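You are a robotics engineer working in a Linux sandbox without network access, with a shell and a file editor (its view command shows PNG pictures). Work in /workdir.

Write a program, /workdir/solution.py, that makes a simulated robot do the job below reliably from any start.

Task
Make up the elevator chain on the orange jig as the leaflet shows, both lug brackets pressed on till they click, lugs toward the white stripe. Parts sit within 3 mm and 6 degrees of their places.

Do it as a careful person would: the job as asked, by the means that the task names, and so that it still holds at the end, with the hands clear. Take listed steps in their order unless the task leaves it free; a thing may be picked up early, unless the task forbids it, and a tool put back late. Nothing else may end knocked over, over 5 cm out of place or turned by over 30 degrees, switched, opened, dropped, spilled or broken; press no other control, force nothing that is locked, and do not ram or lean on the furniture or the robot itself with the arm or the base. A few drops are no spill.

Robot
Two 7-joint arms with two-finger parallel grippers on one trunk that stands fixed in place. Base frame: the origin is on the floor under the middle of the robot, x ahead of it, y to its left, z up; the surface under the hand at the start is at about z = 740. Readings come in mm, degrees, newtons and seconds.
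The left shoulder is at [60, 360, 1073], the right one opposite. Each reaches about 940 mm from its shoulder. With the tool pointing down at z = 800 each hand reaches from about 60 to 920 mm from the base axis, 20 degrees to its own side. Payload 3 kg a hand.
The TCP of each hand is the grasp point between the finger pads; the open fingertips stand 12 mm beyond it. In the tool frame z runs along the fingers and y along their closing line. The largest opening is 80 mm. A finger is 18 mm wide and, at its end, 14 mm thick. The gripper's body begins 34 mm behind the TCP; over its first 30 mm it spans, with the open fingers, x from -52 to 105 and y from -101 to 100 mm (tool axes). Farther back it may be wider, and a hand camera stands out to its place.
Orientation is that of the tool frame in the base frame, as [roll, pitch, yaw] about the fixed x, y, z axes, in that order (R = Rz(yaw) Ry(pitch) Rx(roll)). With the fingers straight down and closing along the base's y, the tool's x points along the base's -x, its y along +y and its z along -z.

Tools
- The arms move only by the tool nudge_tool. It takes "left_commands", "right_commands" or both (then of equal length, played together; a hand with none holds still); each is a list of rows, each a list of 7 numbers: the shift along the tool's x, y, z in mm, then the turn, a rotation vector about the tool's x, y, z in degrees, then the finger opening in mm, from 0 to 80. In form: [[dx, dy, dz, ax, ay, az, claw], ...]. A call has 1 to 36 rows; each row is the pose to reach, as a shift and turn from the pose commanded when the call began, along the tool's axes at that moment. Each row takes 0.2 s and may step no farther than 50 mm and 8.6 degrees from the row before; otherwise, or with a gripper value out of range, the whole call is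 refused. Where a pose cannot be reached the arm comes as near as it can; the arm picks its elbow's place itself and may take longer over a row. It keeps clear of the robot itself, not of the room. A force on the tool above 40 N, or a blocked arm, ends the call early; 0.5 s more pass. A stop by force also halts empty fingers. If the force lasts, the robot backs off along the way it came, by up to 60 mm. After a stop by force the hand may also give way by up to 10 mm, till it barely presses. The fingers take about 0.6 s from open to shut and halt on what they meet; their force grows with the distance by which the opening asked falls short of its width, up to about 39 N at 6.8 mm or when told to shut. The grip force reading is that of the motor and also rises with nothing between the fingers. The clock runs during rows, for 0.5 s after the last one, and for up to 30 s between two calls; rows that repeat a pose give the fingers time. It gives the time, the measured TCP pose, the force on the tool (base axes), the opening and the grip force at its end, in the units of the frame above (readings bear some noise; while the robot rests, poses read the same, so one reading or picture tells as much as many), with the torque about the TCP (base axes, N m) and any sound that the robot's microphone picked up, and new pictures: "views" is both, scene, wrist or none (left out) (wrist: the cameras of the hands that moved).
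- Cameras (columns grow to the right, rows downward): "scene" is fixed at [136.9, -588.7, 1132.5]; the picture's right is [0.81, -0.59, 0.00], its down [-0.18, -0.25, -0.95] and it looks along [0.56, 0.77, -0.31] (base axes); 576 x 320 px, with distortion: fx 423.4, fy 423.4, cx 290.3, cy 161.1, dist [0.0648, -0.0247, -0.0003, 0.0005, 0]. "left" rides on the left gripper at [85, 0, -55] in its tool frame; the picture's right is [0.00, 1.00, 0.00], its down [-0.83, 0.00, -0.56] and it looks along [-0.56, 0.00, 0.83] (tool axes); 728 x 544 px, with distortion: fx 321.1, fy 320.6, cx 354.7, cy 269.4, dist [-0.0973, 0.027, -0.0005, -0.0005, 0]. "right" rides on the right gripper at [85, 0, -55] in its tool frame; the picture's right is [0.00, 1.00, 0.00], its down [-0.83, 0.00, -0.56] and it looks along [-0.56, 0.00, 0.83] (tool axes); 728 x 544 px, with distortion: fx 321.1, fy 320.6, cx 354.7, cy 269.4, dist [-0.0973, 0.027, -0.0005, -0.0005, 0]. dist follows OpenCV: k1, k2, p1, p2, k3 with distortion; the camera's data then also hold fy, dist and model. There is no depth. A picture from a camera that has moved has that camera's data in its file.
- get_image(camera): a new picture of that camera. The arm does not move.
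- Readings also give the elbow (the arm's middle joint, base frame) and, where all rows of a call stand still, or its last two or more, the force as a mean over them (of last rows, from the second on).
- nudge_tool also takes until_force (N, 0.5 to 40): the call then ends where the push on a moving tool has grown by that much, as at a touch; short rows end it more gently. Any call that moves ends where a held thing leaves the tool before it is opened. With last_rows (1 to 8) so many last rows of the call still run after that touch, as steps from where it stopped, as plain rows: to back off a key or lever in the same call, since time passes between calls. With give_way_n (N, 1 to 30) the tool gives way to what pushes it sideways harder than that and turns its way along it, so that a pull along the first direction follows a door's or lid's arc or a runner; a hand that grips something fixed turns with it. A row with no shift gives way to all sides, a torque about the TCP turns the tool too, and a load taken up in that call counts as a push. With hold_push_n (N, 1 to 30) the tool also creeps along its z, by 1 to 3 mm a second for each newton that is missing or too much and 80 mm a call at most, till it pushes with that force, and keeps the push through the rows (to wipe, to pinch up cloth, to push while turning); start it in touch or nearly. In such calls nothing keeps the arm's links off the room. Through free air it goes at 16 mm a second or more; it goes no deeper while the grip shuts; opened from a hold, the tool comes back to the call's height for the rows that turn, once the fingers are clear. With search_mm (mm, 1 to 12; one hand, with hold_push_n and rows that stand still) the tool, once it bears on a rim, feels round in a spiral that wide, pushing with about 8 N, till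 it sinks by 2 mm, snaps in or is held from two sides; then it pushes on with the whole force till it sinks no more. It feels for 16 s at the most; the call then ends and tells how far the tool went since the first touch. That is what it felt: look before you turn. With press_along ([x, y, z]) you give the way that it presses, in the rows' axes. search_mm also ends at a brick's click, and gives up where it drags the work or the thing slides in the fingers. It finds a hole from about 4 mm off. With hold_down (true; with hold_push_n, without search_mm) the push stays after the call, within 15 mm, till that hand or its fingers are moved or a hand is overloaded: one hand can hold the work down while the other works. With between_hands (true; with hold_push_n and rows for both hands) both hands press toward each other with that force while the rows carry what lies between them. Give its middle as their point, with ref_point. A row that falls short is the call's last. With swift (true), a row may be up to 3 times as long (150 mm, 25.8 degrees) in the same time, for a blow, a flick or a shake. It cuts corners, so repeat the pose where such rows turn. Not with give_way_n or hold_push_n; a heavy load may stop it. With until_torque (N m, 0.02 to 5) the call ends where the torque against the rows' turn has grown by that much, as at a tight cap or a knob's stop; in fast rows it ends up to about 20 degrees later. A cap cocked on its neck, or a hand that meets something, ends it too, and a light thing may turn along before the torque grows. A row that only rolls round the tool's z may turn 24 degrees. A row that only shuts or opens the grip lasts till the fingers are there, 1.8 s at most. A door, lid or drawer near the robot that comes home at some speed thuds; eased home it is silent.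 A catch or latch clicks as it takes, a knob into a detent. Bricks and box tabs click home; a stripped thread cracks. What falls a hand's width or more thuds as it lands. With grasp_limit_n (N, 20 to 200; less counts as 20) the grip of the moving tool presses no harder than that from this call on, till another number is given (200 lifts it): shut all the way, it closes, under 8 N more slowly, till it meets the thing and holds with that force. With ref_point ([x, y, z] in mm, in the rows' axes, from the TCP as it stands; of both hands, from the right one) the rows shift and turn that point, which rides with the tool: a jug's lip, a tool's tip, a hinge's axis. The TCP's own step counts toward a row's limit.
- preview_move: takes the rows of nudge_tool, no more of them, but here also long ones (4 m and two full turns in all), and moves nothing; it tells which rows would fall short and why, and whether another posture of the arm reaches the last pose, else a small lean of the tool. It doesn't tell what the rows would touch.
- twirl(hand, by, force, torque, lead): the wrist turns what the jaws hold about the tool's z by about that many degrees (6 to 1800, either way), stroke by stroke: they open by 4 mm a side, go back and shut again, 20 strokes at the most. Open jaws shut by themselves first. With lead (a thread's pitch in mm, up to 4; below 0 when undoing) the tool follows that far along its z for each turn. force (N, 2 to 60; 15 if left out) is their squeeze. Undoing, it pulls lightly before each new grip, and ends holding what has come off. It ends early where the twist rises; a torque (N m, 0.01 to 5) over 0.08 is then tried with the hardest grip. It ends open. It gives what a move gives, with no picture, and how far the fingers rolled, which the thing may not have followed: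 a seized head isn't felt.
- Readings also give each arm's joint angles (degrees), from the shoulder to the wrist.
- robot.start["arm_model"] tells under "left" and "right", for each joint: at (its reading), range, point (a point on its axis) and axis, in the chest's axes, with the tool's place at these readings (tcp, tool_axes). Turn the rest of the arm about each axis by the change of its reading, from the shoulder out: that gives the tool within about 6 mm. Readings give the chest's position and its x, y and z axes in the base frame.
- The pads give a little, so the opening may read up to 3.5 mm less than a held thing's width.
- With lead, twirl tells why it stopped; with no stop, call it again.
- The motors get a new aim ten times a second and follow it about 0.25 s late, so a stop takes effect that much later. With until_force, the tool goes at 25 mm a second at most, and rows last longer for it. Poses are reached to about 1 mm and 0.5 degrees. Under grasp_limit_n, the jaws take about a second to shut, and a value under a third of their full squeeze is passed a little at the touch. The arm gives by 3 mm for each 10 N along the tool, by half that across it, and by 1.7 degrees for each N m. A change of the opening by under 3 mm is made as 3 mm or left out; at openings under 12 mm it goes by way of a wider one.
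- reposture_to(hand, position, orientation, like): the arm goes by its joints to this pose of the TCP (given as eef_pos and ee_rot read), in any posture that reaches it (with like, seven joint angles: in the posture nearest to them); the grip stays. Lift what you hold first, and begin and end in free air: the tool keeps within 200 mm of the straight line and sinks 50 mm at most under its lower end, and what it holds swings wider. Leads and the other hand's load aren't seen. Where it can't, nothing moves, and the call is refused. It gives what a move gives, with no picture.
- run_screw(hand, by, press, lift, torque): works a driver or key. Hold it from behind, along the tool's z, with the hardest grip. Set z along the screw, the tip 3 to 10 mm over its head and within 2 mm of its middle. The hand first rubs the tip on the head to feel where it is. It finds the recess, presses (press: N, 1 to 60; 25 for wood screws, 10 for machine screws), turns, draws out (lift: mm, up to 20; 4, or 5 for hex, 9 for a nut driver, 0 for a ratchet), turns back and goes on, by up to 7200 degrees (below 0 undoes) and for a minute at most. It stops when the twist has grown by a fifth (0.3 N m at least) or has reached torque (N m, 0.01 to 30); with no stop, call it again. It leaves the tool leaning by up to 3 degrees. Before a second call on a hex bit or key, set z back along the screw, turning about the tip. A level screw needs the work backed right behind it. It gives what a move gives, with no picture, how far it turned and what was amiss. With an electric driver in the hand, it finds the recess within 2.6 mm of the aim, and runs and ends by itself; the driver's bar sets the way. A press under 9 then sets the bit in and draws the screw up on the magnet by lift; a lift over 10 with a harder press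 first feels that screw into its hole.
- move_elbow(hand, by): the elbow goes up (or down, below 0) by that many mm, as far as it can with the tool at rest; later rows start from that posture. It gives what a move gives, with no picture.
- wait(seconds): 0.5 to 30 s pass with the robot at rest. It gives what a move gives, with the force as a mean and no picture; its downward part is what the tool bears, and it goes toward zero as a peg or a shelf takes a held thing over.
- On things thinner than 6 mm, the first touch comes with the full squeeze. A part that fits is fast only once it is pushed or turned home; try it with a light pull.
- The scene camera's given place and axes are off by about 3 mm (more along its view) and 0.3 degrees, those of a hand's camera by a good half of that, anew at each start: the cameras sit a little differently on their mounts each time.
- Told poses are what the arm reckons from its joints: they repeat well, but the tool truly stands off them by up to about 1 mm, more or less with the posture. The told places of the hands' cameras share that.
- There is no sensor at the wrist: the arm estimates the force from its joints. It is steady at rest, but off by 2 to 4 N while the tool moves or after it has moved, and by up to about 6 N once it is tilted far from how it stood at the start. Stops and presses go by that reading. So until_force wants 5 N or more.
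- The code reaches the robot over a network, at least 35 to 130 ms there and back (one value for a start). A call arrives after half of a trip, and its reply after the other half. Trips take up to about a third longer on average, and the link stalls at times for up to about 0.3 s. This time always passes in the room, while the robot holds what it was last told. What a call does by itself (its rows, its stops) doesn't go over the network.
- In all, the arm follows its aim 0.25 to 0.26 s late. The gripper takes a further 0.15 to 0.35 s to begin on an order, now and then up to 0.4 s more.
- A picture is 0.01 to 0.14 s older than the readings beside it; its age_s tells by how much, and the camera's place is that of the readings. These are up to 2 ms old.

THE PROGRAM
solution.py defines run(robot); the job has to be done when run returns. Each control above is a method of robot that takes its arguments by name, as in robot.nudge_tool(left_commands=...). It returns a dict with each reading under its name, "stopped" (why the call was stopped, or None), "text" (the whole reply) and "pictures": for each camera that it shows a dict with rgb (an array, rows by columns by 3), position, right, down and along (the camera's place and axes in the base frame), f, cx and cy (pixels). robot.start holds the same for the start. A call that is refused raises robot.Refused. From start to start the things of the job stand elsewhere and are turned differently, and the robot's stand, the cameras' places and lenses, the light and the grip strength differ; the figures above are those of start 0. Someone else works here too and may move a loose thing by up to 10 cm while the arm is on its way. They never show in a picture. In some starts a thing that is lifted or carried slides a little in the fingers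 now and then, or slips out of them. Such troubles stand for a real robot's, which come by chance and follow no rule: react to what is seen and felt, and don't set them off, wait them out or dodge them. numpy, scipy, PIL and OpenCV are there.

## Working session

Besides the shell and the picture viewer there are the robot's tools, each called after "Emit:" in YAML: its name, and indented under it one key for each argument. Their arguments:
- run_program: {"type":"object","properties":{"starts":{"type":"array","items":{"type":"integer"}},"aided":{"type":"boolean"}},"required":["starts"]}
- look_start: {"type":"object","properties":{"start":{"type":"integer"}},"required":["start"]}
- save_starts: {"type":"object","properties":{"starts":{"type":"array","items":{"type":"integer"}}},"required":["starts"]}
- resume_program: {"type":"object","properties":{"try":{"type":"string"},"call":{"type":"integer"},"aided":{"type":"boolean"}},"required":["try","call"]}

Start 0 reads:
clock: 0.0
left_eef_pos: [591.4, 263.1, 1061.6]
left_ee_rot: [-180.0, 0.0, 180.0]
left_ft_force: [0.0, 0.0, 0.0]
left_wrist_torque: [0.0, 0.0, 0.0]
left_opening: 80.0
left_finger_force: 0.0
left_joint angles: [7.8, -0.7, 2.5, 120.9, 0.0, 59.8, 10.3]
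left_elbow: [136.8, 346.1, 1390.0]
right_eef_pos: [547.1, -197.1, 1084.1]
right_ee_rot: [-180.0, 0.0, 179.9]
right_ft_force: [0.0, 0.0, 0.0]
right_wrist_torque: [0.0, 0.0, 0.0]
right_opening: 80.0
right_finger_force: 0.1
right_joint angles: [12.8, -6.3, 5.5, 124.0, 0.7, 62.4, 18.0]
right_elbow: [104.1, -342.2, 1396.1]
chest position: [0.1, 0.1, 1072.9]
chest axes: [[1.0, -0.0004, 0.0], [0.0004, 1.0, 0.0], [0.0, 0.0, 1.0]]
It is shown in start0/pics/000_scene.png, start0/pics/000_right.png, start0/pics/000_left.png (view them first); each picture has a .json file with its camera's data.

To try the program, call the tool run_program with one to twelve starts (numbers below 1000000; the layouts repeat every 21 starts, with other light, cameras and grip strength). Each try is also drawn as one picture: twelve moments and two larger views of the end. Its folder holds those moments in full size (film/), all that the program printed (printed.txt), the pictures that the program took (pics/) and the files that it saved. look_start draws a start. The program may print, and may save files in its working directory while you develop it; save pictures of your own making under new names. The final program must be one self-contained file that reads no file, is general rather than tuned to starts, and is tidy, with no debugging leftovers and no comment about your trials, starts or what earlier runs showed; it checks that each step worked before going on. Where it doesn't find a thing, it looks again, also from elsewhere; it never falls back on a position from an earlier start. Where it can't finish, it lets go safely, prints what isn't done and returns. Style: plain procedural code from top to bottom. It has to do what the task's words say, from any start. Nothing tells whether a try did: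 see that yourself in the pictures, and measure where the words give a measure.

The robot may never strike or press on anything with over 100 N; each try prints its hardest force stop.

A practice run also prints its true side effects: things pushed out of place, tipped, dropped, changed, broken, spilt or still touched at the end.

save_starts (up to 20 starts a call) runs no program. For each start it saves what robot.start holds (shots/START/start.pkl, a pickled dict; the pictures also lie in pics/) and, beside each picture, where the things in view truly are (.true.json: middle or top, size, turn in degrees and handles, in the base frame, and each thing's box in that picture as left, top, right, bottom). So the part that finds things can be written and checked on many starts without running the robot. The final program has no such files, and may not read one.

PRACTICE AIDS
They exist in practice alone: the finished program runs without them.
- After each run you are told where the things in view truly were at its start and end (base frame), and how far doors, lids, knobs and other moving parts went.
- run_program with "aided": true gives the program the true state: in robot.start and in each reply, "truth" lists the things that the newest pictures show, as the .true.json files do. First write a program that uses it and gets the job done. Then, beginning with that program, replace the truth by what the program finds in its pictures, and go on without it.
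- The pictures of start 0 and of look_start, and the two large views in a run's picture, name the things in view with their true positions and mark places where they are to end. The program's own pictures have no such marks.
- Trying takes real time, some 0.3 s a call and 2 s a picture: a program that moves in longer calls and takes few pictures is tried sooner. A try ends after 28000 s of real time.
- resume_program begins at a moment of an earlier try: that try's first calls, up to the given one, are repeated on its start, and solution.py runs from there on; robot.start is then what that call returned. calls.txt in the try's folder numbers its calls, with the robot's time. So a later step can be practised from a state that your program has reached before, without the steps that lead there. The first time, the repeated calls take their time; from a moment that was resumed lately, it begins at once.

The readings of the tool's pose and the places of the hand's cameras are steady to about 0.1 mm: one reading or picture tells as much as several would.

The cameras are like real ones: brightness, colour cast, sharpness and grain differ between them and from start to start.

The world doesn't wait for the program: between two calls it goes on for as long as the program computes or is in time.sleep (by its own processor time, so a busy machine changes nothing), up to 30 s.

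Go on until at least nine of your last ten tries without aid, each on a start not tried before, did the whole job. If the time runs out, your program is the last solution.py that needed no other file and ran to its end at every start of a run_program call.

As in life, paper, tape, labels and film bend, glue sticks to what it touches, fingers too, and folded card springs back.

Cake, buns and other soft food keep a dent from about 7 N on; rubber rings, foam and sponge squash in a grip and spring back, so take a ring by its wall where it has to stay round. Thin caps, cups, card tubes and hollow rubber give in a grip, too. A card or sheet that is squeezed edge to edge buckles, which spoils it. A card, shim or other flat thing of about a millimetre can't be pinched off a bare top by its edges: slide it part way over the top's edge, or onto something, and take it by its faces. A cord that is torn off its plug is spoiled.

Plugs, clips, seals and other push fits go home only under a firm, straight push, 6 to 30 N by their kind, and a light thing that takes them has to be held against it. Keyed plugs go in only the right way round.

```bash
cd /workdir; ls -laR . | head -50; for f in start0/pics/*.json; do echo $f; cat $f; echo; done; nproc; python3 -V
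```

```text
.:
total 16
drwxr-xr-x  4 agent agent 4096 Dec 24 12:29 .
drwxr-xr-x 22 root  root  4096 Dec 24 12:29 ..
drwxr-xr-x  2 agent agent 4096 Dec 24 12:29 pics
drwxr-xr-x  3 agent agent 4096 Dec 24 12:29 start0

./pics:
total 8
drwxr-xr-x 2 agent agent 4096 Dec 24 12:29 .
drwxr-xr-x 4 agent agent 4096 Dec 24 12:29 ..

./start0:
total 12
drwxr-xr-x 3 agent agent 4096 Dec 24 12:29 .
drwxr-xr-x 4 agent agent 4096 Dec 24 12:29 ..
drwxr-xr-x 2 agent agent 4096 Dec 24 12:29 pics

./start0/pics:
total 1232
drwxr-xr-x 2 agent agent   4096 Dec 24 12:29 .
drwxr-xr-x 3 agent agent   4096 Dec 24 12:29 ..
-rw-r--r-- 1 agent agent    271 Jan  1  1970 000_left.json
-rw-r--r-- 1 agent agent 479772 Jan  1  1970 000_left.png
-rw-r--r-- 1 agent agent    275 Jan  1  1970 000_right.json
-rw-r--r-- 1 agent agent 469408 Jan  1  1970 000_right.png
-rw-r--r-- 1 agent agent    276 Jan  1  1970 000_scene.json
-rw-r--r-- 1 agent agent 284269 Jan  1  1970 000_scene.png
start0/pics/000_left.json
{"position": [505.2, 262.8, 1116.3], "right": [0.0008, 1.0, -0.0018], "down": [0.8271, 0.0004, 0.562], "along": [0.562, -0.0019, -0.8271], "f": 321.1, "cx": 354.7, "cy": 269.4, "fy": 320.6, "dist": [-0.0973, 0.027, -0.0005, -0.0005, 0], "model": "radial", "age_s": 0.038}
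start0/pics/000_right.json
{"position": [462.6, -197.6, 1138.7], "right": [0.0016, 1.0, -0.0015], "down": [0.8274, -0.0005, 0.5616], "along": [0.5616, -0.0022, -0.8274], "f": 321.1, "cx": 354.7, "cy": 269.4, "fy": 320.6, "dist": [-0.0973, 0.027, -0.0005, -0.0005, 0], "model": "radial", "age_s": 0.027}
start0/pics/000_scene.json
{"position": [136.9, -588.7, 1132.5], "right": [0.8085, -0.5885, 0.0], "down": [-0.1813, -0.2491, -0.9513], "along": [0.5599, 0.7691, -0.3081], "f": 423.4, "cx": 290.3, "cy": 161.1, "fy": 423.4, "dist": [0.0648, -0.0247, -0.0003, 0.0005, 0], "model": "radial", "age_s": 0.076}
2
Python 3.13.15
```

View /workdir/start0/pics/000_scene.png

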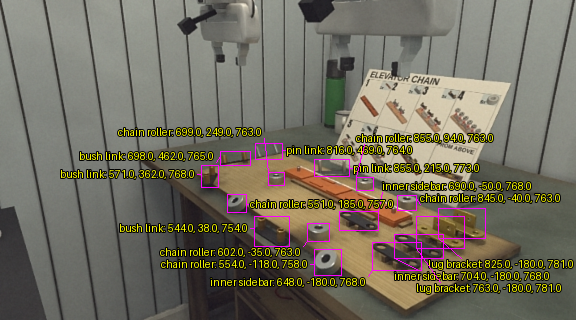

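View /workdir/start0/pics/000_right.png

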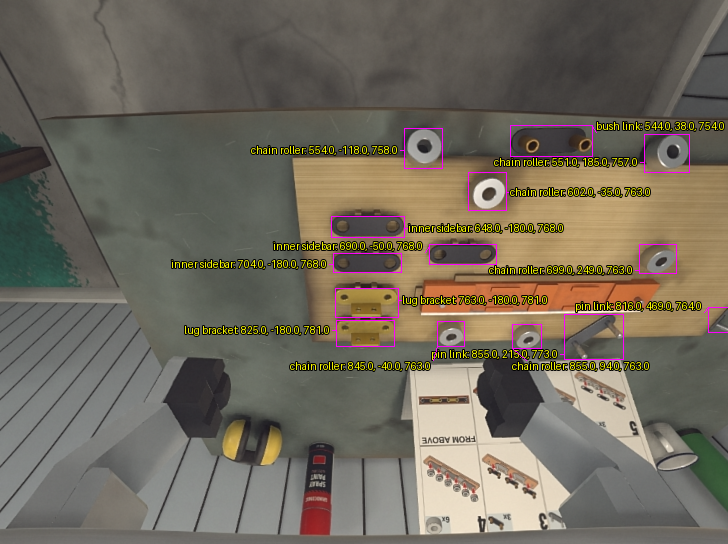

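View /workdir/start0/pics/000_left.png

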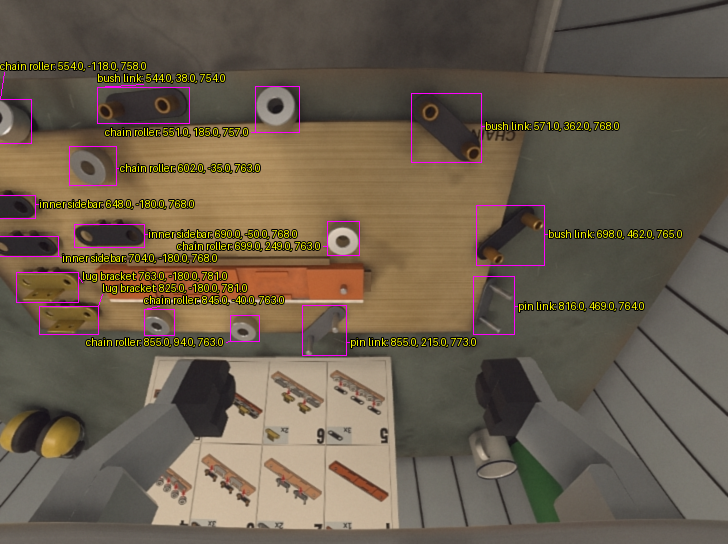

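Emit:
save_starts:
  starts: [0,1,2,3,4,5,6,7,8,9,10,11,12,13,14,15,16,17,18,19]

```text
shots/0: start.pkl, pics/000_scene.true.json, pics/000_right.true.json, pics/000_left.true.json
shots/1: start.pkl, pics/000_scene.true.json, pics/000_right.true.json, pics/000_left.true.json
shots/2: start.pkl, pics/000_scene.true.json, pics/000_right.true.json, pics/000_left.true.json
shots/3: start.pkl, pics/000_scene.true.json, pics/000_right.true.json, pics/000_left.true.json
shots/4: start.pkl, pics/000_scene.true.json, pics/000_right.true.json, pics/000_left.true.json
shots/5: start.pkl, pics/000_scene.true.json, pics/000_right.true.json, pics/000_left.true.json
shots/6: start.pkl, pics/000_scene.true.json, pics/000_right.true.json, pics/000_left.true.json
shots/7: start.pkl, pics/000_scene.true.json, pics/000_right.true.json, pics/000_left.true.json
shots/8: start.pkl, pics/000_scene.true.json, pics/000_right.true.json, pics/000_left.true.json
shots/9: start.pkl, pics/000_scene.true.json, pics/000_right.true.json, pics/000_left.true.json
shots/10: start.pkl, pics/000_scene.true.json, pics/000_right.true.json, pics/000_left.true.json
shots/11: start.pkl, pics/000_scene.true.json, pics/000_right.true.json, pics/000_left.true.json
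shots/12: start.pkl, pics/000_scene.true.json, pics/000_right.true.json, pics/000_left.true.json
shots/13: start.pkl, pics/000_scene.true.json, pics/000_right.true.json, pics/000_left.true.json
shots/14: start.pkl, pics/000_scene.true.json, pics/000_right.true.json, pics/000_left.true.json
shots/15: start.pkl, pics/000_scene.true.json, pics/000_right.true.json, pics/000_left.true.json
shots/16: start.pkl, pics/000_scene.true.json, pics/000_right.true.json, pics/000_left.true.json
shots/17: start.pkl, pics/000_scene.true.json, pics/000_right.true.json, pics/000_left.true.json
shots/18: start.pkl, pics/000_scene.true.json, pics/000_right.true.json, pics/000_left.true.json
shots/19: start.pkl, pics/000_scene.true.json, pics/000_right.true.json, pics/000_left.true.json
```

Emit:
look_start:
  start: 1

```text
clock: 0.0
left_eef_pos: [602.8, 174.6, 1003.1]
left_ee_rot: [180.0, 0.0, 179.8]
left_ft_force: [0.0, 0.0, 0.0]
left_wrist_torque: [0.0, 0.0, 0.0]
left_opening: 80.0
left_finger_force: 0.0
left_joint angles: [11.9, 8.6, 7.1, 118.2, -1.3, 53.4, 19.6]
left_elbow: [183.1, 323.0, 1373.1]
right_eef_pos: [579.8, -305.3, 997.3]
right_ee_rot: [-180.0, 0.0, -180.0]
right_ft_force: [0.0, 0.0, 0.0]
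right_wrist_torque: [0.0, 0.0, 0.0]
right_opening: 80.0
right_finger_force: 0.1
right_joint angles: [4.6, 0.9, 1.4, 129.0, 0.0, 50.0, 6.1]
right_elbow: [147.0, -351.1, 1388.0]
chest position: [-0.0, 0.0, 1073.1]
chest axes: [[1.0, -0.0004, 0.0], [0.0004, 1.0, 0.0], [0.0, 0.0, 1.0]]
pictures: runs/002_start1/pics/000_scene.png, runs/002_start1/pics/000_right.png, runs/002_start1/pics/000_left.png
```

```bash
cd /workdir; ls -R shots/0 runs; cat shots/0/pics/000_left.true.json; echo; cat shots/0/pics/000_right.true.json; python3 -c "
import pickle
d=pickle.load(open('shots/0/start.pkl','rb'))
for k,v in d.items():
    if k=='pictures':
        for c,p in v.items(): print(c,{a:(b if a!='rgb' else b.shape) for a,b in p.items()})
    else: print(k,v)
"; pip list 2>/dev/null
```

```text
runs:
002_start1

runs/002_start1:
pics

runs/002_start1/pics:
000_left.json
000_left.png
000_right.json
000_right.png
000_scene.json
000_scene.png

shots/0:
pics
start.pkl

shots/0/pics:
000_left.json
000_left.png
000_left.true.json
000_right.json
000_right.png
000_right.true.json
000_scene.json
000_scene.png
000_scene.true.json
{"time_s": 0.0, "things": [{"name": "pin link", "centre": [816.0, 469.0, 764.0], "size": [92.0, 29.0, 39.0], "yaw": 0.0, "tilt": 34, "foot_top_z": [740.0, 789.0], "box": [473, 276, 514, 334]}, {"name": "pin link", "centre": [855.0, 215.0, 773.0], "size": [92.0, 29.0, 39.0], "yaw": -41.0, "tilt": 0, "foot_top_z": [754.0, 793.0], "box": [302, 305, 346, 355]}, {"name": "bush link", "centre": [571.0, 362.0, 768.0], "size": [92.0, 29.0, 27.0], "yaw": -128.0, "tilt": 0, "foot_top_z": [754.0, 781.0], "box": [411, 93, 481, 162]}, {"name": "inner sidebar", "centre": [704.0, -180.0, 768.0], "size": [92.0, 29.0, 4.0], "yaw": -90.0, "tilt": 0, "foot_top_z": [766.0, 770.0], "box":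 [-12, 236, 58, 256]}, {"name": "bush link", "centre": [698.0, 462.0, 765.0], "size": [92.0, 29.0, 27.0], "yaw": -49.0, "tilt": 17, "foot_top_z": [738.0, 791.0], "box": [476, 205, 544, 265]}, {"name": "inner sidebar", "centre": [648.0, -180.0, 768.0], "size": [92.0, 29.0, 4.0], "yaw": -90.0, "tilt": 0, "foot_top_z": [766.0, 770.0], "box": [-21, 195, 35, 218]}, {"name": "bush link", "centre": [544.0, 38.0, 754.0], "size": [92.0, 29.0, 27.0], "yaw": 93.0, "tilt": 0, "foot_top_z": [740.0, 767.0], "box": [97, 87, 189, 123]}, {"name": "inner sidebar", "centre": [690.0, -50.0, 768.0], "size": [92.0, 29.0, 4.0], "yaw": -90.0, "tilt": 0, "foot_top_z": [766.0, 770.0], "box": [74, 224, 144, 247]}, {"name": "chain roller", "centre": [855.0, 94.0, 763.0], "size": [40.0, 40.0, 19.0], "yaw": 143.0, "tilt": 0, "foot_top_z": [754.0, 773.0], "box": [230, 315, 259, 341]}, {"name": "chain roller", "centre": [551.0, 185.0, 757.0], "size": [40.0, 40.0, 19.0], "yaw": 102.0, "tilt": 29, "foot_top_z": [737.0, 777.0], "box": [255, 86, 299, 132]}, {"name": "chain roller", "centre": [699.0, 249.0, 763.0], "size": [40.0, 40.0, 19.0], "yaw": -61.0, "tilt": 0, "foot_top_z": [754.0, 773.0], "box": [327, 221, 359, 255]}, {"name": "chain roller", "centre": [845.0, -40.0, 763.0], "size": [40.0, 40.0, 19.0], "yaw": 95.0, "tilt": 0, "foot_top_z": [754.0, 773.0], "box": [144, 309, 174, 335]}, {"name": "chain roller", "centre": [554.0, -118.0, 758.0], "size": [40.0, 40.0, 19.0], "yaw": 103.0, "tilt": 33, "foot_top_z": [737.0, 779.0], "box": [-22, 99, 31, 143]}, {"name": "chain roller", "centre": [602.0, -35.0, 763.0], "size": [40.0, 40.0, 19.0], "yaw": 119.0, "tilt": 0, "foot_top_z": [754.0, 773.0], "box": [69, 146, 116, 185]}, {"name": "lug bracket", "centre": [825.0, -180.0, 781.0], "size": [92.0, 29.0, 30.0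], "yaw": -90.0, "tilt": 0, "foot_top_z": [766.0, 796.0], "box": [39, 306, 98, 334]}, {"name": "lug bracket", "centre": [763.0, -180.0, 781.0], "size": [92.0, 29.0, 30.0], "yaw": -90.0, "tilt": 0, "foot_top_z": [766.0, 796.0], "box": [16, 272, 78, 302]}]}
{"time_s": 0.0, "things": [{"name": "pin link", "centre": [816.0, 469.0, 764.0], "size": [92.0, 29.0, 39.0], "yaw": 0.0, "tilt": 34, "foot_top_z": [740.0, 789.0], "box": [708, 307, 729, 332]}, {"name": "pin link", "centre": [855.0, 215.0, 773.0], "size": [92.0, 29.0, 39.0], "yaw": -41.0, "tilt": 0, "foot_top_z": [754.0, 793.0], "box": [564, 314, 623, 359]}, {"name": "bush link", "centre": [571.0, 362.0, 768.0], "size": [92.0, 29.0, 27.0], "yaw": -128.0, "tilt": 0, "foot_top_z": [754.0, 781.0]}, {"name": "inner sidebar", "centre": [704.0, -180.0, 768.0], "size": [92.0, 29.0, 4.0], "yaw": -90.0, "tilt": 0, "foot_top_z": [766.0, 770.0], "box": [333, 253, 401, 272]}, {"name": "bush link", "centre": [698.0, 462.0, 765.0], "size": [92.0, 29.0, 27.0], "yaw": -49.0, "tilt": 17, "foot_top_z": [738.0, 791.0]}, {"name": "inner sidebar", "centre": [648.0, -180.0, 768.0], "size": [92.0, 29.0, 4.0], "yaw": -90.0, "tilt": 0, "foot_top_z": [766.0, 770.0], "box": [331, 216, 404, 237]}, {"name": "bush link", "centre": [544.0, 38.0, 754.0], "size": [92.0, 29.0, 27.0], "yaw": 93.0, "tilt": 0, "foot_top_z": [740.0, 767.0], "box": [510, 125, 592, 156]}, {"name": "inner sidebar", "centre": [690.0, -50.0, 768.0], "size": [92.0, 29.0, 4.0], "yaw": -90.0, "tilt": 0, "foot_top_z": [766.0, 770.0], "box": [429, 244, 496, 264]}, {"name": "chain roller", "centre": [855.0, 94.0, 763.0], "size": [40.0, 40.0, 19.0], "yaw": 143.0, "tilt": 0, "foot_top_z": [754.0, 773.0], "box": [512, 324, 541, 348]}, {"name": "chain roller", "centre": [551.0, 185.0, 757.0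], "size": [40.0, 40.0, 19.0], "yaw": 102.0, "tilt": 29, "foot_top_z": [737.0, 777.0], "box": [644, 134, 689, 172]}, {"name": "chain roller", "centre": [699.0, 249.0, 763.0], "size": [40.0, 40.0, 19.0], "yaw": -61.0, "tilt": 0, "foot_top_z": [754.0, 773.0], "box": [639, 244, 676, 273]}, {"name": "chain roller", "centre": [845.0, -40.0, 763.0], "size": [40.0, 40.0, 19.0], "yaw": 95.0, "tilt": 0, "foot_top_z": [754.0, 773.0], "box": [437, 321, 464, 346]}, {"name": "chain roller", "centre": [554.0, -118.0, 758.0], "size": [40.0, 40.0, 19.0], "yaw": 103.0, "tilt": 33, "foot_top_z": [737.0, 779.0], "box": [404, 128, 442, 168]}, {"name": "chain roller", "centre": [602.0, -35.0, 763.0], "size": [40.0, 40.0, 19.0], "yaw": 119.0, "tilt": 0, "foot_top_z": [754.0, 773.0], "box": [468, 172, 506, 210]}, {"name": "lug bracket", "centre": [825.0, -180.0, 781.0], "size": [92.0, 29.0, 30.0], "yaw": -90.0, "tilt": 0, "foot_top_z": [766.0, 796.0], "box": [336, 320, 394, 346]}, {"name": "lug bracket", "centre": [763.0, -180.0, 781.0], "size": [92.0, 29.0, 30.0], "yaw": -90.0, "tilt": 0, "foot_top_z": [766.0, 796.0], "box": [335, 288, 398, 317]}]}stopped None
text clock: 0.0
left_eef_pos: [591.4, 263.1, 1061.6]
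left_ee_rot: [-180.0, 0.0, 180.0]
left_ft_force: [0.0, 0.0, 0.0]
left_wrist_torque: [0.0, 0.0, 0.0]
left_opening: 80.0
left_finger_force: 0.0
left_joint angles: [7.8, -0.7, 2.5, 120.9, 0.0, 59.8, 10.3]
left_elbow: [136.8, 346.1, 1390.0]
right_eef_pos: [547.1, -197.1, 1084.1]
right_ee_rot: [-180.0, 0.0, 179.9]
right_ft_force: [0.0, 0.0, 0.0]
right_wrist_torque: [0.0, 0.0, 0.0]
right_opening: 80.0
right_finger_force: 0.1
right_joint angles: [12.8, -6.3, 5.5, 124.0, 0.7, 62.4, 18.0]
right_elbow: [104.1, -342.2, 1396.1]
chest position: [0.1, 0.1, 1072.9]
chest axes: [[1.0, -0.0004, 0.0], [0.0004, 1.0, 0.0], [0.0, 0.0, 1.0]]
clock 0.0
left_eef_pos [591.4, 263.1, 1061.6]
left_ee_rot [-180.0, 0.0, 180.0]
left_ft_force [0.0, 0.0, 0.0]
left_wrist_torque [0.0, 0.0, 0.0]
left_opening 80.0
left_finger_force 0.0
left_joint angles [7.8, -0.7, 2.5, 120.9, 0.0, 59.8, 10.3]
left_elbow [136.8, 346.1, 1390.0]
right_eef_pos [547.1, -197.1, 1084.1]
right_ee_rot [-180.0, 0.0, 179.9]
right_ft_force [0.0, 0.0, 0.0]
right_wrist_torque [0.0, 0.0, 0.0]
right_opening 80.0
right_finger_force 0.1
right_joint angles [12.8, -6.3, 5.5, 124.0, 0.7, 62.4, 18.0]
right_elbow [104.1, -342.2, 1396.1]
chest position [0.1, 0.1, 1072.9]
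chest axes [[1.0, -0.0004, 0.0], [0.0004, 1.0, 0.0], [0.0, 0.0, 1.0]]
scene {'position': array([ 136.9, -588.7, 1132.5]), 'right': array([ 0.8085, -0.5885,  0.    ]), 'down': array([-0.1813, -0.2491, -0.9513]), 'along': array([ 0.5599,  0.7691, -0.3081]), 'f': 423.4, 'cx': 290.3, 'cy': 161.1, 'fy': 423.4, 'dist': array([ 0.0648, -0.0247, -0.0003,  0.0005,  0.    ]), 'model': 'radial', 'age_s': 0.076, 'rgb': (320, 576, 3)}
right {'position': array([ 462.6, -197.6, 1138.7]), 'right': array([ 0.0016,  1.    , -0.0015]), 'down': array([ 8.274e-01, -5.000e-04,  5.616e-01]), 'along': array([ 0.5616, -0.0022, -0.8274]), 'f': 321.1, 'cx': 354.7, 'cy': 269.4, 'fy': 320.6, 'dist': array([-0.0973,  0.027 , -0.0005, -0.0005,  0.    ]), 'model': 'radial', 'age_s': 0.027, 'rgb': (544, 728, 3)}
left {'position': array([ 505.2,  262.8, 1116.3]), 'right': array([ 8.0e-04,  1.0e+00, -1.8e-03]), 'down': array([8.271e-01, 4.000e-04, 5.620e-01]), 'along': array([ 0.562 , -0.0019, -0.8271]), 'f': 321.1, 'cx': 354.7, 'cy': 269.4, 'fy': 320.6, 'dist': array([-0.0973,  0.027 , -0.0005, -0.0005,  0.    ]), 'model': 'radial', 'age_s': 0.038, 'rgb': (544, 728, 3)}
arm_model {'left': {'at': [7.85, -0.72, 2.45, 120.88, 0.04, 59.84, 10.28], 'range': [[-164.0, 164.0], [-99.0, 99.0], [-164.0, 164.0], [6.0, 174.0], [-164.0, 164.0], [-33.0, 179.0], [-209.0, 119.0]], 'point': [[60.0, 360.0, 0.0], [60.0, 360.0, 0.0], [56.0, 360.5, 316.0], [137.2, 345.8, 317.0], [504.7, 279.1, 195.5], [504.7, 279.1, 195.5], [591.3, 263.4, 88.5]], 'axis': [[0.0, 0.0, -1.0], [0.1366, 0.9906, 0.0], [0.0125, -0.0017, -0.9999], [0.1788, 0.9839, 0.0005], [-0.8508, 0.1544, 0.5023], [0.1785, 0.9839, -0.0001], [-0.0002, 0.0001, 1.0]], 'slides': [False, False, False, False, False, False, False], 'tcp': [591.3, 263.3, -11.5], 'tool_axes':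 [[-1.0, 0.0, -0.0002], [0.0, 1.0, -0.0001], [0.0002, -0.0001, -1.0]]}, 'right': {'at': [12.8, -6.34, 5.55, 123.96, 0.7, 62.36, 18.02], 'range': [[-164.0, 164.0], [-99.0, 99.0], [-164.0, 164.0], [6.0, 174.0], [-164.0, 164.0], [-33.0, 179.0], [-209.0, 119.0]], 'point': [[60.0, -360.0, 0.0], [60.0, -360.0, 0.0], [26.0, -367.7, 314.1], [103.8, -341.9, 323.1], [463.4, -224.0, 218.0], [463.4, -224.0, 218.0], [547.1, -196.8, 111.0]], 'axis': [[0.0, 0.0, 1.0], [-0.2215, 0.9752, 0.0], [-0.1076, -0.0244, 0.9939], [-0.3142, 0.9493, -0.0107], [0.8425, 0.2736, -0.4641], [-0.3088, 0.9511, 0.0001], [-0.0001, 0.0001, -1.0]], 'slides': [False, False, False, False, False, False, False], 'tcp': [547.1, -196.8, 11.0], 'tool_axes': [[-1.0, 0.0005, 0.0001], [0.0005, 1.0, 0.0001], [-0.0001, 0.0001, -1.0]]}}
```

View /workdir/runs/002_start1/pics/000_scene.png

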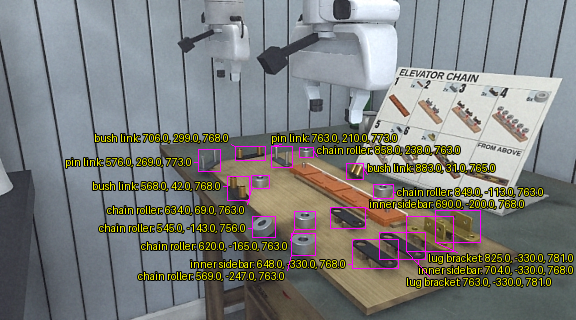

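```bash
cd /workdir; cat > tab.py <<'E'
import json,pickle,sys
for s in range(20):
    T={}
    for c in ['scene','left','right']:
        for t in json.load(open(f'shots/{s}/pics/000_{c}.true.json'))['things']:
            T[(t['name'],tuple(t['centre']))]=t
    d=pickle.load(open(f'shots/{s}/start.pkl','rb'))
    print('START',s,d['left_eef_pos'],d['right_eef_pos'],len(T))
    for n in sorted(set(k[0] for k in T)):
        print('  ',n,'; '.join(f"{t['centre'][0]:.0f},{t['centre'][1]:.0f},{t['centre'][2]:.0f} y{t['yaw']:.0f}"+(f" T{t['tilt']}" if t['tilt'] else '') for k,t in T.items() if k[0]==n))
E
python3 tab.py; python3 -c "import numpy,scipy,cv2,PIL;print(numpy.__version__,scipy.__version__,cv2.__version__,PIL.__version__)"; python3 -c "import matplotlib"; python3 -c "import torch"; python3 -c "import sklearn"; free -g
```

```text
START 0 [591.4, 263.1, 1061.6] [547.1, -197.1, 1084.1] 16
   bush link 571,362,768 y-128; 698,462,765 y-49 T17; 544,38,754 y93
   chain roller 855,94,763 y143; 551,185,757 y102 T29; 699,249,763 y-61; 845,-40,763 y95; 554,-118,758 y103 T33; 602,-35,763 y119
   inner sidebar 704,-180,768 y-90; 648,-180,768 y-90; 690,-50,768 y-90
   lug bracket 825,-180,781 y-90; 763,-180,781 y-90
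   pin link 816,469,764 y0 T34; 855,215,773 y-41
START 1 [602.8, 174.6, 1003.1] [579.8, -305.3, 997.3] 16
   bush link 883,31,765 y-115 T27; 706,299,768 y5; 568,42,768 y-93
   chain roller 858,238,763 y139; 545,-143,756 y115 T23; 634,69,763 y-105; 849,-113,763 y-32; 620,-165,763 y-90; 569,-247,763 y-177
   inner sidebar 704,-330,768 y-90; 648,-330,768 y-90; 690,-200,768 y-90
   lug bracket 825,-330,781 y-90; 763,-330,781 y-90
   pin link 576,269,773 y43; 763,210,773 y-90
START 2 [597.8, 304.3, 1095.6] [494.1, -203.7, 1057.2] 16
   bush link 704,310,768 y-90; 622,392,768 y-13; 847,285,768 y-179
   chain roller 588,230,763 y178; 595,293,763 y88; 844,211,763 y-38; 840,111,763 y10; 566,-253,763 y-99; 553,150,758 y72 T32
   inner sidebar 704,-230,768 y-90; 648,-230,768 y-90; 690,-100,768 y-90
   lug bracket 825,-230,781 y-90; 763,-230,781 y-90
   pin link 860,385,773 y42; 763,310,773 y-90
START 3 [535.8, 172.8, 1062.6] [534.1, -290.5, 1023.5] 16
   bush link 874,376,768 y165; 718,415,760 y180 T37; 659,149,768 y7
   chain roller 620,215,763 y-90; 554,161,758 y130 T34; 554,294,758 y-114 T33; 620,5,763 y-90; 555,-111,758 y18 T36; 842,40,763 y77
   inner sidebar 704,-230,768 y-90; 648,-230,768 y-90; 690,-100,768 y-90
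   lug bracket 825,-230,781 y-90; 763,-230,781 y-90
   pin link 890,206,769 y-62 T22; 763,310,773 y-90
START 4 [594.0, 323.0, 1029.1] [507.2, -219.6, 1048.3] 16
   bush link 698,461,764 y153 T23; 550,314,760 y90 T38; 863,77,768 y-155
   chain roller 683,222,763 y-38; 553,161,758 y-102 T31; 548,44,756 y162 T25; 856,274,763 y90; 627,-72,763 y129; 593,-147,763 y169
   inner sidebar 704,-180,768 y-90; 648,-180,768 y-90; 690,-50,768 y-90
   lug bracket 825,-180,781 y-90; 763,-180,781 y-90
   pin link 825,360,773 y-90; 900,410,767 y122 T15
START 5 [464.1, 241.2, 1008.0] [494.9, -181.6, 1098.6] 16
   bush link 611,313,768 y14; 868,182,768 y-31; 869,265,768 y-23
   chain roller 544,231,749 y126; 556,21,759 y-79 T39; 546,100,749 y-45; 865,75,763 y170; 620,35,763 y-90; 592,-97,763 y-59
   inner sidebar 704,-130,768 y-90; 648,-130,768 y-90; 690,0,768 y-90
   lug bracket 825,-130,781 y-90; 763,-130,781 y-90
   pin link 838,455,773 y120; 763,410,773 y-90
START 6 [467.3, 260.1, 1021.5] [653.8, -136.9, 1098.3] 16
   bush link 704,410,768 y-90; 652,410,768 y-90; 642,279,768 y-118
   chain roller 579,401,763 y11; 834,494,763 y-141; 555,312,758 y102 T37; 549,137,757 y-112 T26; 566,-93,763 y-113; 595,-204,763 y-163
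   inner sidebar 704,-130,768 y-90; 648,-130,768 y-90; 690,0,768 y-90
   lug bracket 825,-130,781 y-90; 763,-130,781 y-90
   pin link 874,202,773 y-136; 898,362,759 y98
START 7 [498.2, 231.6, 1068.9] [479.3, -270.4, 1049.1] 16
   bush link 735,397,768 y28; 544,198,754 y87; 855,84,768 y-74
   chain roller 642,180,763 y-47; 860,-7,763 y-45; 553,-103,758 y-60 T32; 547,29,756 y-127 T24; 588,-204,763 y28; 620,-135,763 y-90
   inner sidebar 704,-230,768 y-90; 648,-230,768 y-90; 690,-100,768 y-90
   lug bracket 825,-230,781 y-90; 763,-230,781 y-90
   pin link 857,269,773 y-133; 572,360,773 y-50
START 8 [604.3, 315.1, 997.5] [625.3, -229.6, 999.5] 16
   bush link 727,348,768 y-146; 652,260,768 y-90; 550,291,760 y90 T37
   chain roller 556,18,759 y-78 T39; 542,95,749 y-53; 557,-174,759 y-18 T42; 865,44,763 y-84; 840,-135,763 y-49; 549,-264,757 y-140 T26
   inner sidebar 704,-280,768 y-90; 648,-280,768 y-90; 690,-150,768 y-90
   lug bracket 825,-280,781 y-90; 763,-280,781 y-90
   pin link 864,324,773 y15; 862,137,773 y6
START 9 [576.3, 221.6, 1033.3] [488.5, -268.7, 1026.6] 16
   bush link 854,50,768 y-111; 667,295,768 y-158; 690,80,768 y-90
   chain roller 620,91,763 y4; 578,259,763 y166; 542,-207,749 y7; 582,-276,763 y-165; 549,-49,757 y104 T26; 553,63,758 y-123 T32
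   inner sidebar 704,-330,768 y-90; 648,-330,768 y-90; 690,-200,768 y-90
   lug bracket 825,-330,781 y-90; 763,-330,781 y-90
   pin link 816,244,773 y-91; 894,182,768 y56 T17
START 10 [548.2, 190.4, 1073.3] [536.0, -225.3, 1070.1] 16
   bush link 870,221,768 y178; 835,356,766 y132 T20; 861,-2,768 y99
   chain roller 587,151,763 y72; 555,-155,759 y76 T38; 549,-78,757 y173 T26; 703,153,763 y-177; 550,-13,757 y-23 T28; 806,-381,758 y111 T35
   inner sidebar 704,-280,768 y-90; 648,-280,768 y-90; 690,-150,768 y-90
   lug bracket 825,-280,781 y-90; 763,-280,781 y-90
   pin link 698,366,768 y-159 T23; 895,122,759 y-98
START 11 [555.8, 306.1, 1081.8] [530.0, -144.2, 1100.4] 16
   bush link 813,512,764 y154 T23; 890,296,764 y-52 T18; 690,280,768 y-90
   chain roller 588,378,763 y169; 621,29,763 y179; 544,285,749 y50; 885,120,758 y9 T35; 557,105,760 y110 T42; 839,-218,763 y69
   inner sidebar 704,-130,768 y-90; 648,-130,768 y-90; 690,0,768 y-90
   lug bracket 825,-130,781 y-90; 763,-130,781 y-90
   pin link 825,410,773 y-90; 763,410,773 y-90
START 12 [664.2, 192.2, 1050.7] [503.5, -202.5, 1005.0] 16
   bush link 640,387,768 y-1; 544,229,754 y-92; 546,26,754 y92
   chain roller 573,326,763 y164; 686,193,763 y149; 857,-37,763 y64; 546,-97,756 y2 T23; 556,-160,759 y17 T40; 755,-332,758 y28 T31
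   inner sidebar 704,-230,768 y-90; 648,-230,768 y-90; 690,-100,768 y-90
   lug bracket 825,-230,781 y-90; 763,-230,781 y-90
   pin link 852,276,773 y-127; 891,105,768 y113 T22
START 13 [639.8, 266.7, 1025.6] [630.1, -278.6, 1034.2] 16
   bush link 704,310,768 y-90; 637,414,760 y0 T39; 690,180,768 y-90
   chain roller 620,215,763 y-90; 547,290,756 y62 T24; 550,152,757 y-130 T28; 863,-14,763 y166; 545,19,756 y2 T23; 594,-270,763 y-69
   inner sidebar 704,-230,768 y-90; 648,-230,768 y-90; 690,-100,768 y-90
   lug bracket 825,-230,781 y-90; 763,-230,781 y-90
   pin link 854,266,773 y-138; 844,373,773 y3
START 14 [519.3, 195.1, 1009.0] [639.8, -259.1, 1047.7] 16
   bush link 712,356,766 y-82 T17; 594,319,768 y96; 545,-13,762 y110 T19
   chain roller 647,139,763 y-103; 849,183,763 y98; 862,-27,763 y-157; 578,-192,763 y-8; 620,-115,763 y-90; 838,-156,763 y-120
   inner sidebar 704,-280,768 y-90; 648,-280,768 y-90; 690,-150,768 y-90
   lug bracket 825,-280,781 y-90; 763,-280,781 y-90
   pin link 855,305,773 y6; 578,188,773 y109
START 15 [404.7, 332.2, 1080.6] [632.0, -117.7, 1033.3] 16
   bush link 582,386,768 y59; 828,254,768 y90; 657,492,768 y-12
   chain roller 895,235,749 y-110; 592,264,763 y-123; 850,400,763 y-78; 886,107,758 y-16 T33; 544,186,749 y174; 572,-60,763 y-60
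   inner sidebar 704,-130,768 y-90; 648,-130,768 y-90; 690,0,768 y-90
   lug bracket 825,-130,781 y-90; 763,-130,781 y-90
   pin link 846,486,773 y99; 763,410,773 y-90
START 16 [596.7, 133.5, 1018.9] [519.3, -328.2, 1089.0] 16
   bush link 704,210,768 y-90; 715,313,763 y-154 T21; 859,-75,768 y-109
   chain roller 542,128,749 y-173; 620,45,763 y-90; 545,-1,749 y70; 636,110,763 y108; 557,-287,759 y-124 T43; 555,-76,758 y-98 T34
   inner sidebar 704,-330,768 y-90; 648,-330,768 y-90; 690,-200,768 y-90
   lug bracket 825,-330,781 y-90; 763,-330,781 y-90
   pin link 576,233,773 y-50; 871,297,773 y92
START 17 [463.3, 261.2, 1012.2] [545.8, -183.9, 1034.4] 16
   bush link 546,230,754 y-90; 592,372,768 y-90; 856,33,768 y-48
   chain roller 615,204,763 y-11; 620,145,763 y-90; 555,25,758 y52 T36; 597,-225,763 y176; 545,108,756 y64 T23; 638,-99,763 y2
   inner sidebar 704,-230,768 y-90; 648,-230,768 y-90; 690,-100,768 y-90
   lug bracket 825,-230,781 y-90; 763,-230,781 y-90
   pin link 850,369,773 y106; 872,170,773 y-19
START 18 [668.1, 125.7, 1022.1] [553.2, -378.0, 1085.3] 16
   bush link 704,210,768 y-90; 682,314,762 y166 T25; 690,80,768 y-90
   chain roller 858,-40,763 y113; 846,-162,763 y-10; 626,-187,763 y-162; 556,-335,759 y-92 T38; 545,-227,749 y6; 691,-417,763 y11
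   inner sidebar 704,-330,768 y-90; 648,-330,768 y-90; 690,-200,768 y-90
   lug bracket 825,-330,781 y-90; 763,-330,781 y-90
   pin link 855,231,773 y44; 870,66,773 y-155
START 19 [533.3, 207.0, 1059.6] [630.6, -295.8, 993.2] 16
   bush link 704,310,768 y-90; 652,310,768 y-90; 673,162,768 y-3
   chain roller 552,-78,757 y-159 T29; 844,169,763 y96; 545,98,749 y-29; 837,-97,763 y3; 632,-129,763 y-18; 552,-164,757 y-121 T30
   inner sidebar 704,-230,768 y-90; 648,-230,768 y-90; 690,-100,768 y-90
   lug bracket 825,-230,781 y-90; 763,-230,781 y-90
   pin link 831,335,773 y101; 557,293,772 y-139 T20
2.3.5 1.16.1 4.12.0 12.3.0
               total        used        free      shared  buff/cache   available
Mem:               3           0           3           0           0           3
Swap:              0           0           0Traceback (most recent call last):
  File "<string>", line 1, in <module>
    import matplotlib
ModuleNotFoundError: No module named 'matplotlib'
Traceback (most recent call last):
  File "<string>", line 1, in <module>
    import torch
ModuleNotFoundError: No module named 'torch'
Traceback (most recent call last):
  File "<string>", line 1, in <module>
    import sklearn
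ModuleNotFoundError: No module named 'sklearn'
```

```bash
cd /workdir; mkdir -p dev; cat > dev/base.py <<'E'
import numpy as np, cv2, pickle
from scipy.spatial.transform import Rotation as Rot
S={}
def note(r):
    S['r']=r
    return r
def pose(hand):
    r=S['r']
    return np.array(r[hand+'_eef_pos'],float), Rot.from_euler('xyz',r[hand+'_ee_rot'],degrees=True).as_matrix()
def down(yaw=0,pitch=0):
    # pitch>0: fingers lean outwards (+x for yaw 0)
    return Rot.from_euler('z',yaw,degrees=True).as_matrix()@Rot.from_euler('y',-pitch,degrees=True).as_matrix()@np.diag([-1.,1,-1])
def move(robot,hand,p,R,claw=80,step=40,views=None,**kw):
    p0,R0=pose(hand)
    d=R0.T@(np.array(p,float)-p0); a=Rot.from_matrix(R0.T@R).as_rotvec(degrees=True)
    n=int(max(1,np.ceil(np.linalg.norm(d)/step),np.ceil(np.linalg.norm(a)/8)))
    rows=[[*map(float,d*k/n),*map(float,a*k/n),claw] for k in range(1,n+1)]
    if views: kw['views']=views
    return note(robot.nudge_tool(**{hand+'_commands':rows},**kw))
def snap(robot,hand,name):
    r=robot.get_image(camera=hand)
    p=r['pictures'][hand]
    pickle.dump({'pic':p,'truth':r.get('truth'),'r':{k:v for k,v in S['r'].items() if k!='pictures'}},open(name+'.pkl','wb'))
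    cv2.imwrite(name+'.png',p['rgb'][...,::-1])
    return r
E
cat dev/base.py > solution.py; cat >> solution.py <<'E'
def run(robot):
    note(robot.start)
    print(robot.start.get('truth'))
    move(robot,'right',[500,-350,1050],down())
    for i,(p,R) in enumerate([([850,130,1000],down(0,35)),([880,60,980],down(0,35)),([880,200,980],down(0,35)),([870,60,900],down(0,35)),([870,200,900],down(0,35)),
        ([760,130,900],down(0,-20)),([760,230,840],down(0,-20)),([760,130,840],down(0,-20)),([760,30,840],down(0,-20))]):
        r=move(robot,'left',p,R); print(r['text'])
        r=snap(robot,'left',f'l{i}')
    print(r['text'],r.keys())
    move(robot,'left',[600,400,1000],down())
    for i,(p,R) in enumerate([([760,-180,850],down(0,-20)),([660,-180,830],down(0,-20)),([660,-180,830],down(90,0)),([800,-180,830],down(90,0)),([700,-50,830],down(90,0)),([780,0,830],down(90,0))]):
        r=move(robot,'right',p,R); print(r['text'])
        snap(robot,'right',f'r{i}')
E
```

```text
(no output)
```

Emit:
run_program:
  starts: [0]
  aided: true

```text
start 0: the program ran to its end; ended at 34 s after 32 calls; force stops 0; side effects: none; picture: runs/003_start0/film.png
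truly, at the start (base frame, mm): pin link middle [816.0, 469.0, 764.0], turned 0.0 degrees; pin link middle [855.0, 215.0, 773.0], turned -41.0 degrees; bush link middle [571.0, 362.0, 768.0], turned -128.0 degrees; inner sidebar middle [704.0, -180.0, 768.0], turned -90.0 degrees; bush link middle [698.0, 462.0, 765.0], turned -49.0 degrees; inner sidebar middle [648.0, -180.0, 768.0], turned -90.0 degrees; bush link middle [544.0, 38.0, 754.0], turned 93.0 degrees; inner sidebar middle [690.0, -50.0, 768.0], turned -90.0 degrees; chain roller middle [855.0, 94.0, 763.0], turned 143.0 degrees; chain roller middle [551.0, 185.0, 757.0], turned 102.0 degrees; chain roller middle [699.0, 249.0, 763.0], turned -61.0 degrees; chain roller middle [845.0, -40.0, 763.0], turned 95.0 degrees; chain roller middle [554.0, -118.0, 758.0], turned 103.0 degrees; chain roller middle [602.0, -35.0, 763.0], turned 119.0 degrees; lug bracket middle [825.0, -180.0, 781.0], turned -90.0 degrees; lug bracket middle [763.0, -180.0, 781.0], turned -90.0 degrees
truly, at the end (base frame, mm): pin link middle [816.0, 469.0, 764.0], turned 0.0 degrees; pin link middle [855.0, 215.0, 773.0], turned -41.0 degrees; bush link middle [571.0, 362.0, 768.0], turned -128.0 degrees; inner sidebar middle [704.0, -180.0, 768.0], turned -90.0 degrees; bush link middle [698.0, 462.0, 765.0], turned -49.0 degrees; inner sidebar middle [648.0, -180.0, 768.0], turned -90.0 degrees; bush link middle [544.0, 38.0, 754.0], turned 93.0 degrees; inner sidebar middle [690.0, -50.0, 768.0], turned -90.0 degrees; chain roller middle [855.0, 94.0, 763.0], turned 143.0 degrees; chain roller middle [551.0, 185.0, 757.0], turned 102.0 degrees; chain roller middle [699.0, 249.0, 763.0], turned -61.0 degrees; chain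 roller middle [845.0, -40.0, 763.0], turned 95.0 degrees; chain roller middle [554.0, -118.0, 758.0], turned 103.0 degrees; chain roller middle [602.0, -35.0, 763.0], turned 119.0 degrees; lug bracket middle [825.0, -180.0, 781.0], turned -90.0 degrees; lug bracket middle [763.0, -180.0, 781.0], turned -90.0 degrees
3, 16.6, 109.7, -15.4, 38.2, -63.2]
right_elbow: [303.0, -333.9, 1290.1]
right joints allow a turn about the tool's z of: [220.0, -170.0]
chest position: [0.1, -0.0, 1072.9]
chest axes: [[1.0, -0.0001, 0.0], [0.0001, 1.0, 0.0], [0.0, 0.0, 1.0]]
clock: 31.3
left_eef_pos: [599.4, 399.5, 999.8]
left_ee_rot: [-180.0, 0.1, -179.9]
left_ft_force: [0.3, -1.2, -0.5]
left_wrist_torque: [0.15, 0.02, 0.0]
left_opening: 80.0
left_finger_force: 0.1
left_joint angles: [-6.5, 3.5, 2.4, 125.3, -0.2, 51.1, -4.0]
left_elbow: [161.2, 368.0, 1382.9]
right_eef_pos: [800.1, -180.2, 831.1]
right_ee_rot: [-179.9, -0.2, -90.0]
right_ft_force: [0.7, 1.0, -0.1]
right_wrist_torque: [-0.04, 0.08, -0.02]
right_opening: 80.0
right_finger_force: 0.0
right_joint angles: [4.0, 57.0, 14.8, 67.4, -15.0, 57.3, -69.6]
right_elbow: [365.9, -318.1, 1178.1]
right joints allow a turn about the tool's z of: [210.0, -150.0]
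chest position: [0.1, 0.1, 1072.9]
chest axes: [[1.0, 0.0, 0.0], [0.0, 1.0, 0.0], [0.0, 0.0, 1.0]]
clock: 32.9
left_eef_pos: [599.4, 399.5, 999.8]
left_ee_rot: [-180.0, 0.1, -179.9]
left_ft_force: [0.2, -1.3, -0.8]
left_wrist_torque: [0.2, 0.01, -0.01]
left_opening: 80.0
left_finger_force: 0.2
left_joint angles: [-6.5, 3.5, 2.4, 125.3, -0.2, 51.1, -4.0]
left_elbow: [161.2, 368.0, 1382.9]
right_eef_pos: [700.0, -50.6, 831.2]
right_ee_rot: [-180.0, 0.0, -90.2]
right_ft_force: [0.4, 0.5, -0.2]
right_wrist_torque: [0.0, -0.11, 0.05]
right_opening: 80.0
right_finger_force: 0.1
right_joint angles: [12.4, 47.0, 16.6, 86.4, -16.1, 48.9, -55.2]
right_elbow: [333.2, -276.1, 1231.1]
right joints allow a turn about the tool's z of: [200.0, -170.0]
chest position: [0.1, -0.0, 1072.9]
chest axes: [[1.0, 0.0, 0.0], [0.0, 1.0, 0.0001], [0.0, -0.0001, 1.0]]
clock: 34.4
left_eef_pos: [599.3, 399.5, 999.9]
left_ee_rot: [-180.0, 0.1, -179.9]
left_ft_force: [-0.8, -1.6, 0.0]
left_wrist_torque: [0.08, -0.13, 0.02]
left_opening: 80.0
left_finger_force: 0.1
left_joint angles: [-6.5, 3.5, 2.4, 125.3, -0.2, 51.1, -4.0]
left_elbow: [161.2, 368.0, 1382.9]
right_eef_pos: [779.8, -0.3, 831.1]
right_ee_rot: [179.9, 0.2, -90.1]
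right_ft_force: [0.2, 0.2, 1.4]
right_wrist_torque: [-0.04, 0.0, -0.09]
right_opening: 80.0
right_finger_force: 0.1
right_joint angles: [21.3, 74.7, 15.1, 34.3, -15.0, 72.2, -59.9]
right_elbow: [355.8, -222.0, 1079.9]
right joints allow a turn about the tool's z of: [180.0, -150.0]
chest position: [-0.1, 0.1, 1072.9]
chest axes: [[1.0, 0.0, 0.0002], [0.0, 1.0, 0.0], [-0.0002, 0.0, 1.0]]
```

```bash
cd /workdir; ls runs/003_start0 runs/003_start0/*/; cat runs/003_start0/calls.txt | head; head -c 1500 runs/003_start0/printed.txt; grep -E "left_eef_pos|short|reach" runs/003_start0/printed.txt | head -20; grep -n "dict_keys" runs/003_start0/printed.txt
```

```text
runs/003_start0:
calls.txt
film
film.png
l0.pkl
l0.png
l1.pkl
l1.png
l2.pkl
l2.png
l3.pkl
l3.png
l4.pkl
l4.png
l5.pkl
l5.png
l6.pkl
l6.png
l7.pkl
l7.png
l8.pkl
l8.png
pics
printed.txt
r0.pkl
r0.png
r1.pkl
r1.png
r2.pkl
r2.png
r3.pkl
r3.png
r4.pkl
r4.png
r5.pkl
r5.png
solution.py

runs/003_start0/film/:
00_0s.png
01_6s.png
02_6s.png
03_11s.png
04_16s.png
05_16s.png
06_24s.png
07_24s.png
08_29s.png
09_34s.png
10_34s.png
11_34s.png

runs/003_start0/pics/:
000_left.json
000_left.png
000_right.json
000_right.png
000_scene.json
000_scene.png
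003_left.json
003_left.png
006_left.json
006_left.png
008_left.json
008_left.png
010_left.json
010_left.png
013_left.json
013_left.png
015_left.json
015_left.png
017_left.json
017_left.png
020_left.json
020_left.png
022_left.json
022_left.png
026_right.json
026_right.png
028_right.json
028_right.png
031_right.json
031_right.png
033_right.json
033_right.png
035_right.json
035_right.png
038_right.json
038_right.png
1 1.6 s nudge_tool
2 3.9 s nudge_tool
3 4.0 s get_image
4 5.7 s nudge_tool
5 5.8 s get_image
6 8.0 s nudge_tool
7 8.1 s get_image
8 9.7 s nudge_tool
9 9.7 s get_image
10 11.3 s nudge_tool
[{'name': 'pin link', 'centre': [816.0, 469.0, 764.0], 'size': [92.0, 29.0, 39.0], 'yaw': 0.0, 'tilt': 34, 'foot_top_z': [740.0, 789.0]}, {'name': 'pin link', 'centre': [855.0, 215.0, 773.0], 'size': [92.0, 29.0, 39.0], 'yaw': -41.0, 'tilt': 0, 'foot_top_z': [754.0, 793.0]}, {'name': 'bush link', 'centre': [571.0, 362.0, 768.0], 'size': [92.0, 29.0, 27.0], 'yaw': -128.0, 'tilt': 0, 'foot_top_z': [754.0, 781.0]}, {'name': 'inner sidebar', 'centre': [704.0, -180.0, 768.0], 'size': [92.0, 29.0, 4.0], 'yaw': -90.0, 'tilt': 0, 'foot_top_z': [766.0, 770.0]}, {'name': 'bush link', 'centre': [698.0, 462.0, 765.0], 'size': [92.0, 29.0, 27.0], 'yaw': -49.0, 'tilt': 17, 'foot_top_z': [738.0, 791.0]}, {'name': 'inner sidebar', 'centre': [648.0, -180.0, 768.0], 'size': [92.0, 29.0, 4.0], 'yaw': -90.0, 'tilt': 0, 'foot_top_z': [766.0, 770.0]}, {'name': 'bush link', 'centre': [544.0, 38.0, 754.0], 'size': [92.0, 29.0, 27.0], 'yaw': 93.0, 'tilt': 0, 'foot_top_z': [740.0, 767.0]}, {'name': 'inner sidebar', 'centre': [690.0, -50.0, 768.0], 'size': [92.0, 29.0, 4.0], 'yaw': -90.0, 'tilt': 0, 'foot_top_z': [766.0, 770.0]}, {'name': 'chain roller', 'centre': [855.0, 94.0, 763.0], 'size': [40.0, 40.0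, 19.0], 'yaw': 143.0, 'tilt': 0, 'foot_top_z': [754.0, 773.0]}, {'name': 'chain roller', 'centre': [551.0, 185.0, 757.0], 'size': [40.0, 40.0, 19.0], 'yaw': 102.0, 'tilt': 29, 'foot_top_z': [737.0, 777.0]}, {'name': 'chain roller', 'centre': [699.0, 249.0, 763.0], 'size': [40.0, 40.0, 19.0], 'yaw': -6left_eef_pos: [849.8, 128.5, 999.5]
left_eef_pos: [880.4, 62.1, 980.7]
left_eef_pos: [880.4, 198.8, 980.0]
left_eef_pos: [870.8, 60.1, 900.5]
left_eef_pos: [869.5, 200.5, 899.1]
left_eef_pos: [764.1, 132.7, 899.6]
left hand out of reach, approached as far as the arm can: row 7 (row 7: the arm is stretched; short by 4.0 mm and 2.0 degrees)
left_eef_pos: [759.5, 229.5, 840.3]
left_eef_pos: [759.1, 129.9, 840.9]
left_eef_pos: [758.6, 130.1, 840.4]
left hand out of reach, approached as far as the arm can: row 1 (row 1: the arm is stretched; short by 34.0 mm and 0.0 degrees)
left_eef_pos: [599.3, 399.7, 999.8]
left_eef_pos: [599.3, 399.5, 999.9]
left_eef_pos: [599.3, 399.4, 999.8]
left_eef_pos: [599.4, 399.5, 999.8]
left_eef_pos: [599.4, 399.5, 999.8]
left_eef_pos: [599.3, 399.5, 999.9]
184:taken dict_keys(['stopped', 'text', 'taken', 'truth', 'pictures'])
```

```bash
cd /workdir/runs/003_start0; python3 -c "
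import cv2,numpy as np
for n in ['l0','l1','l2','l3','l4']:
    im=cv2.imread(n+'.png')[::-1,::-1]
    cv2.imwrite('/tmp/'+n+'.png',cv2.resize(im,None,fx=2,fy=2,interpolation=cv2.INTER_CUBIC))
"
```

```text
(no output)
```

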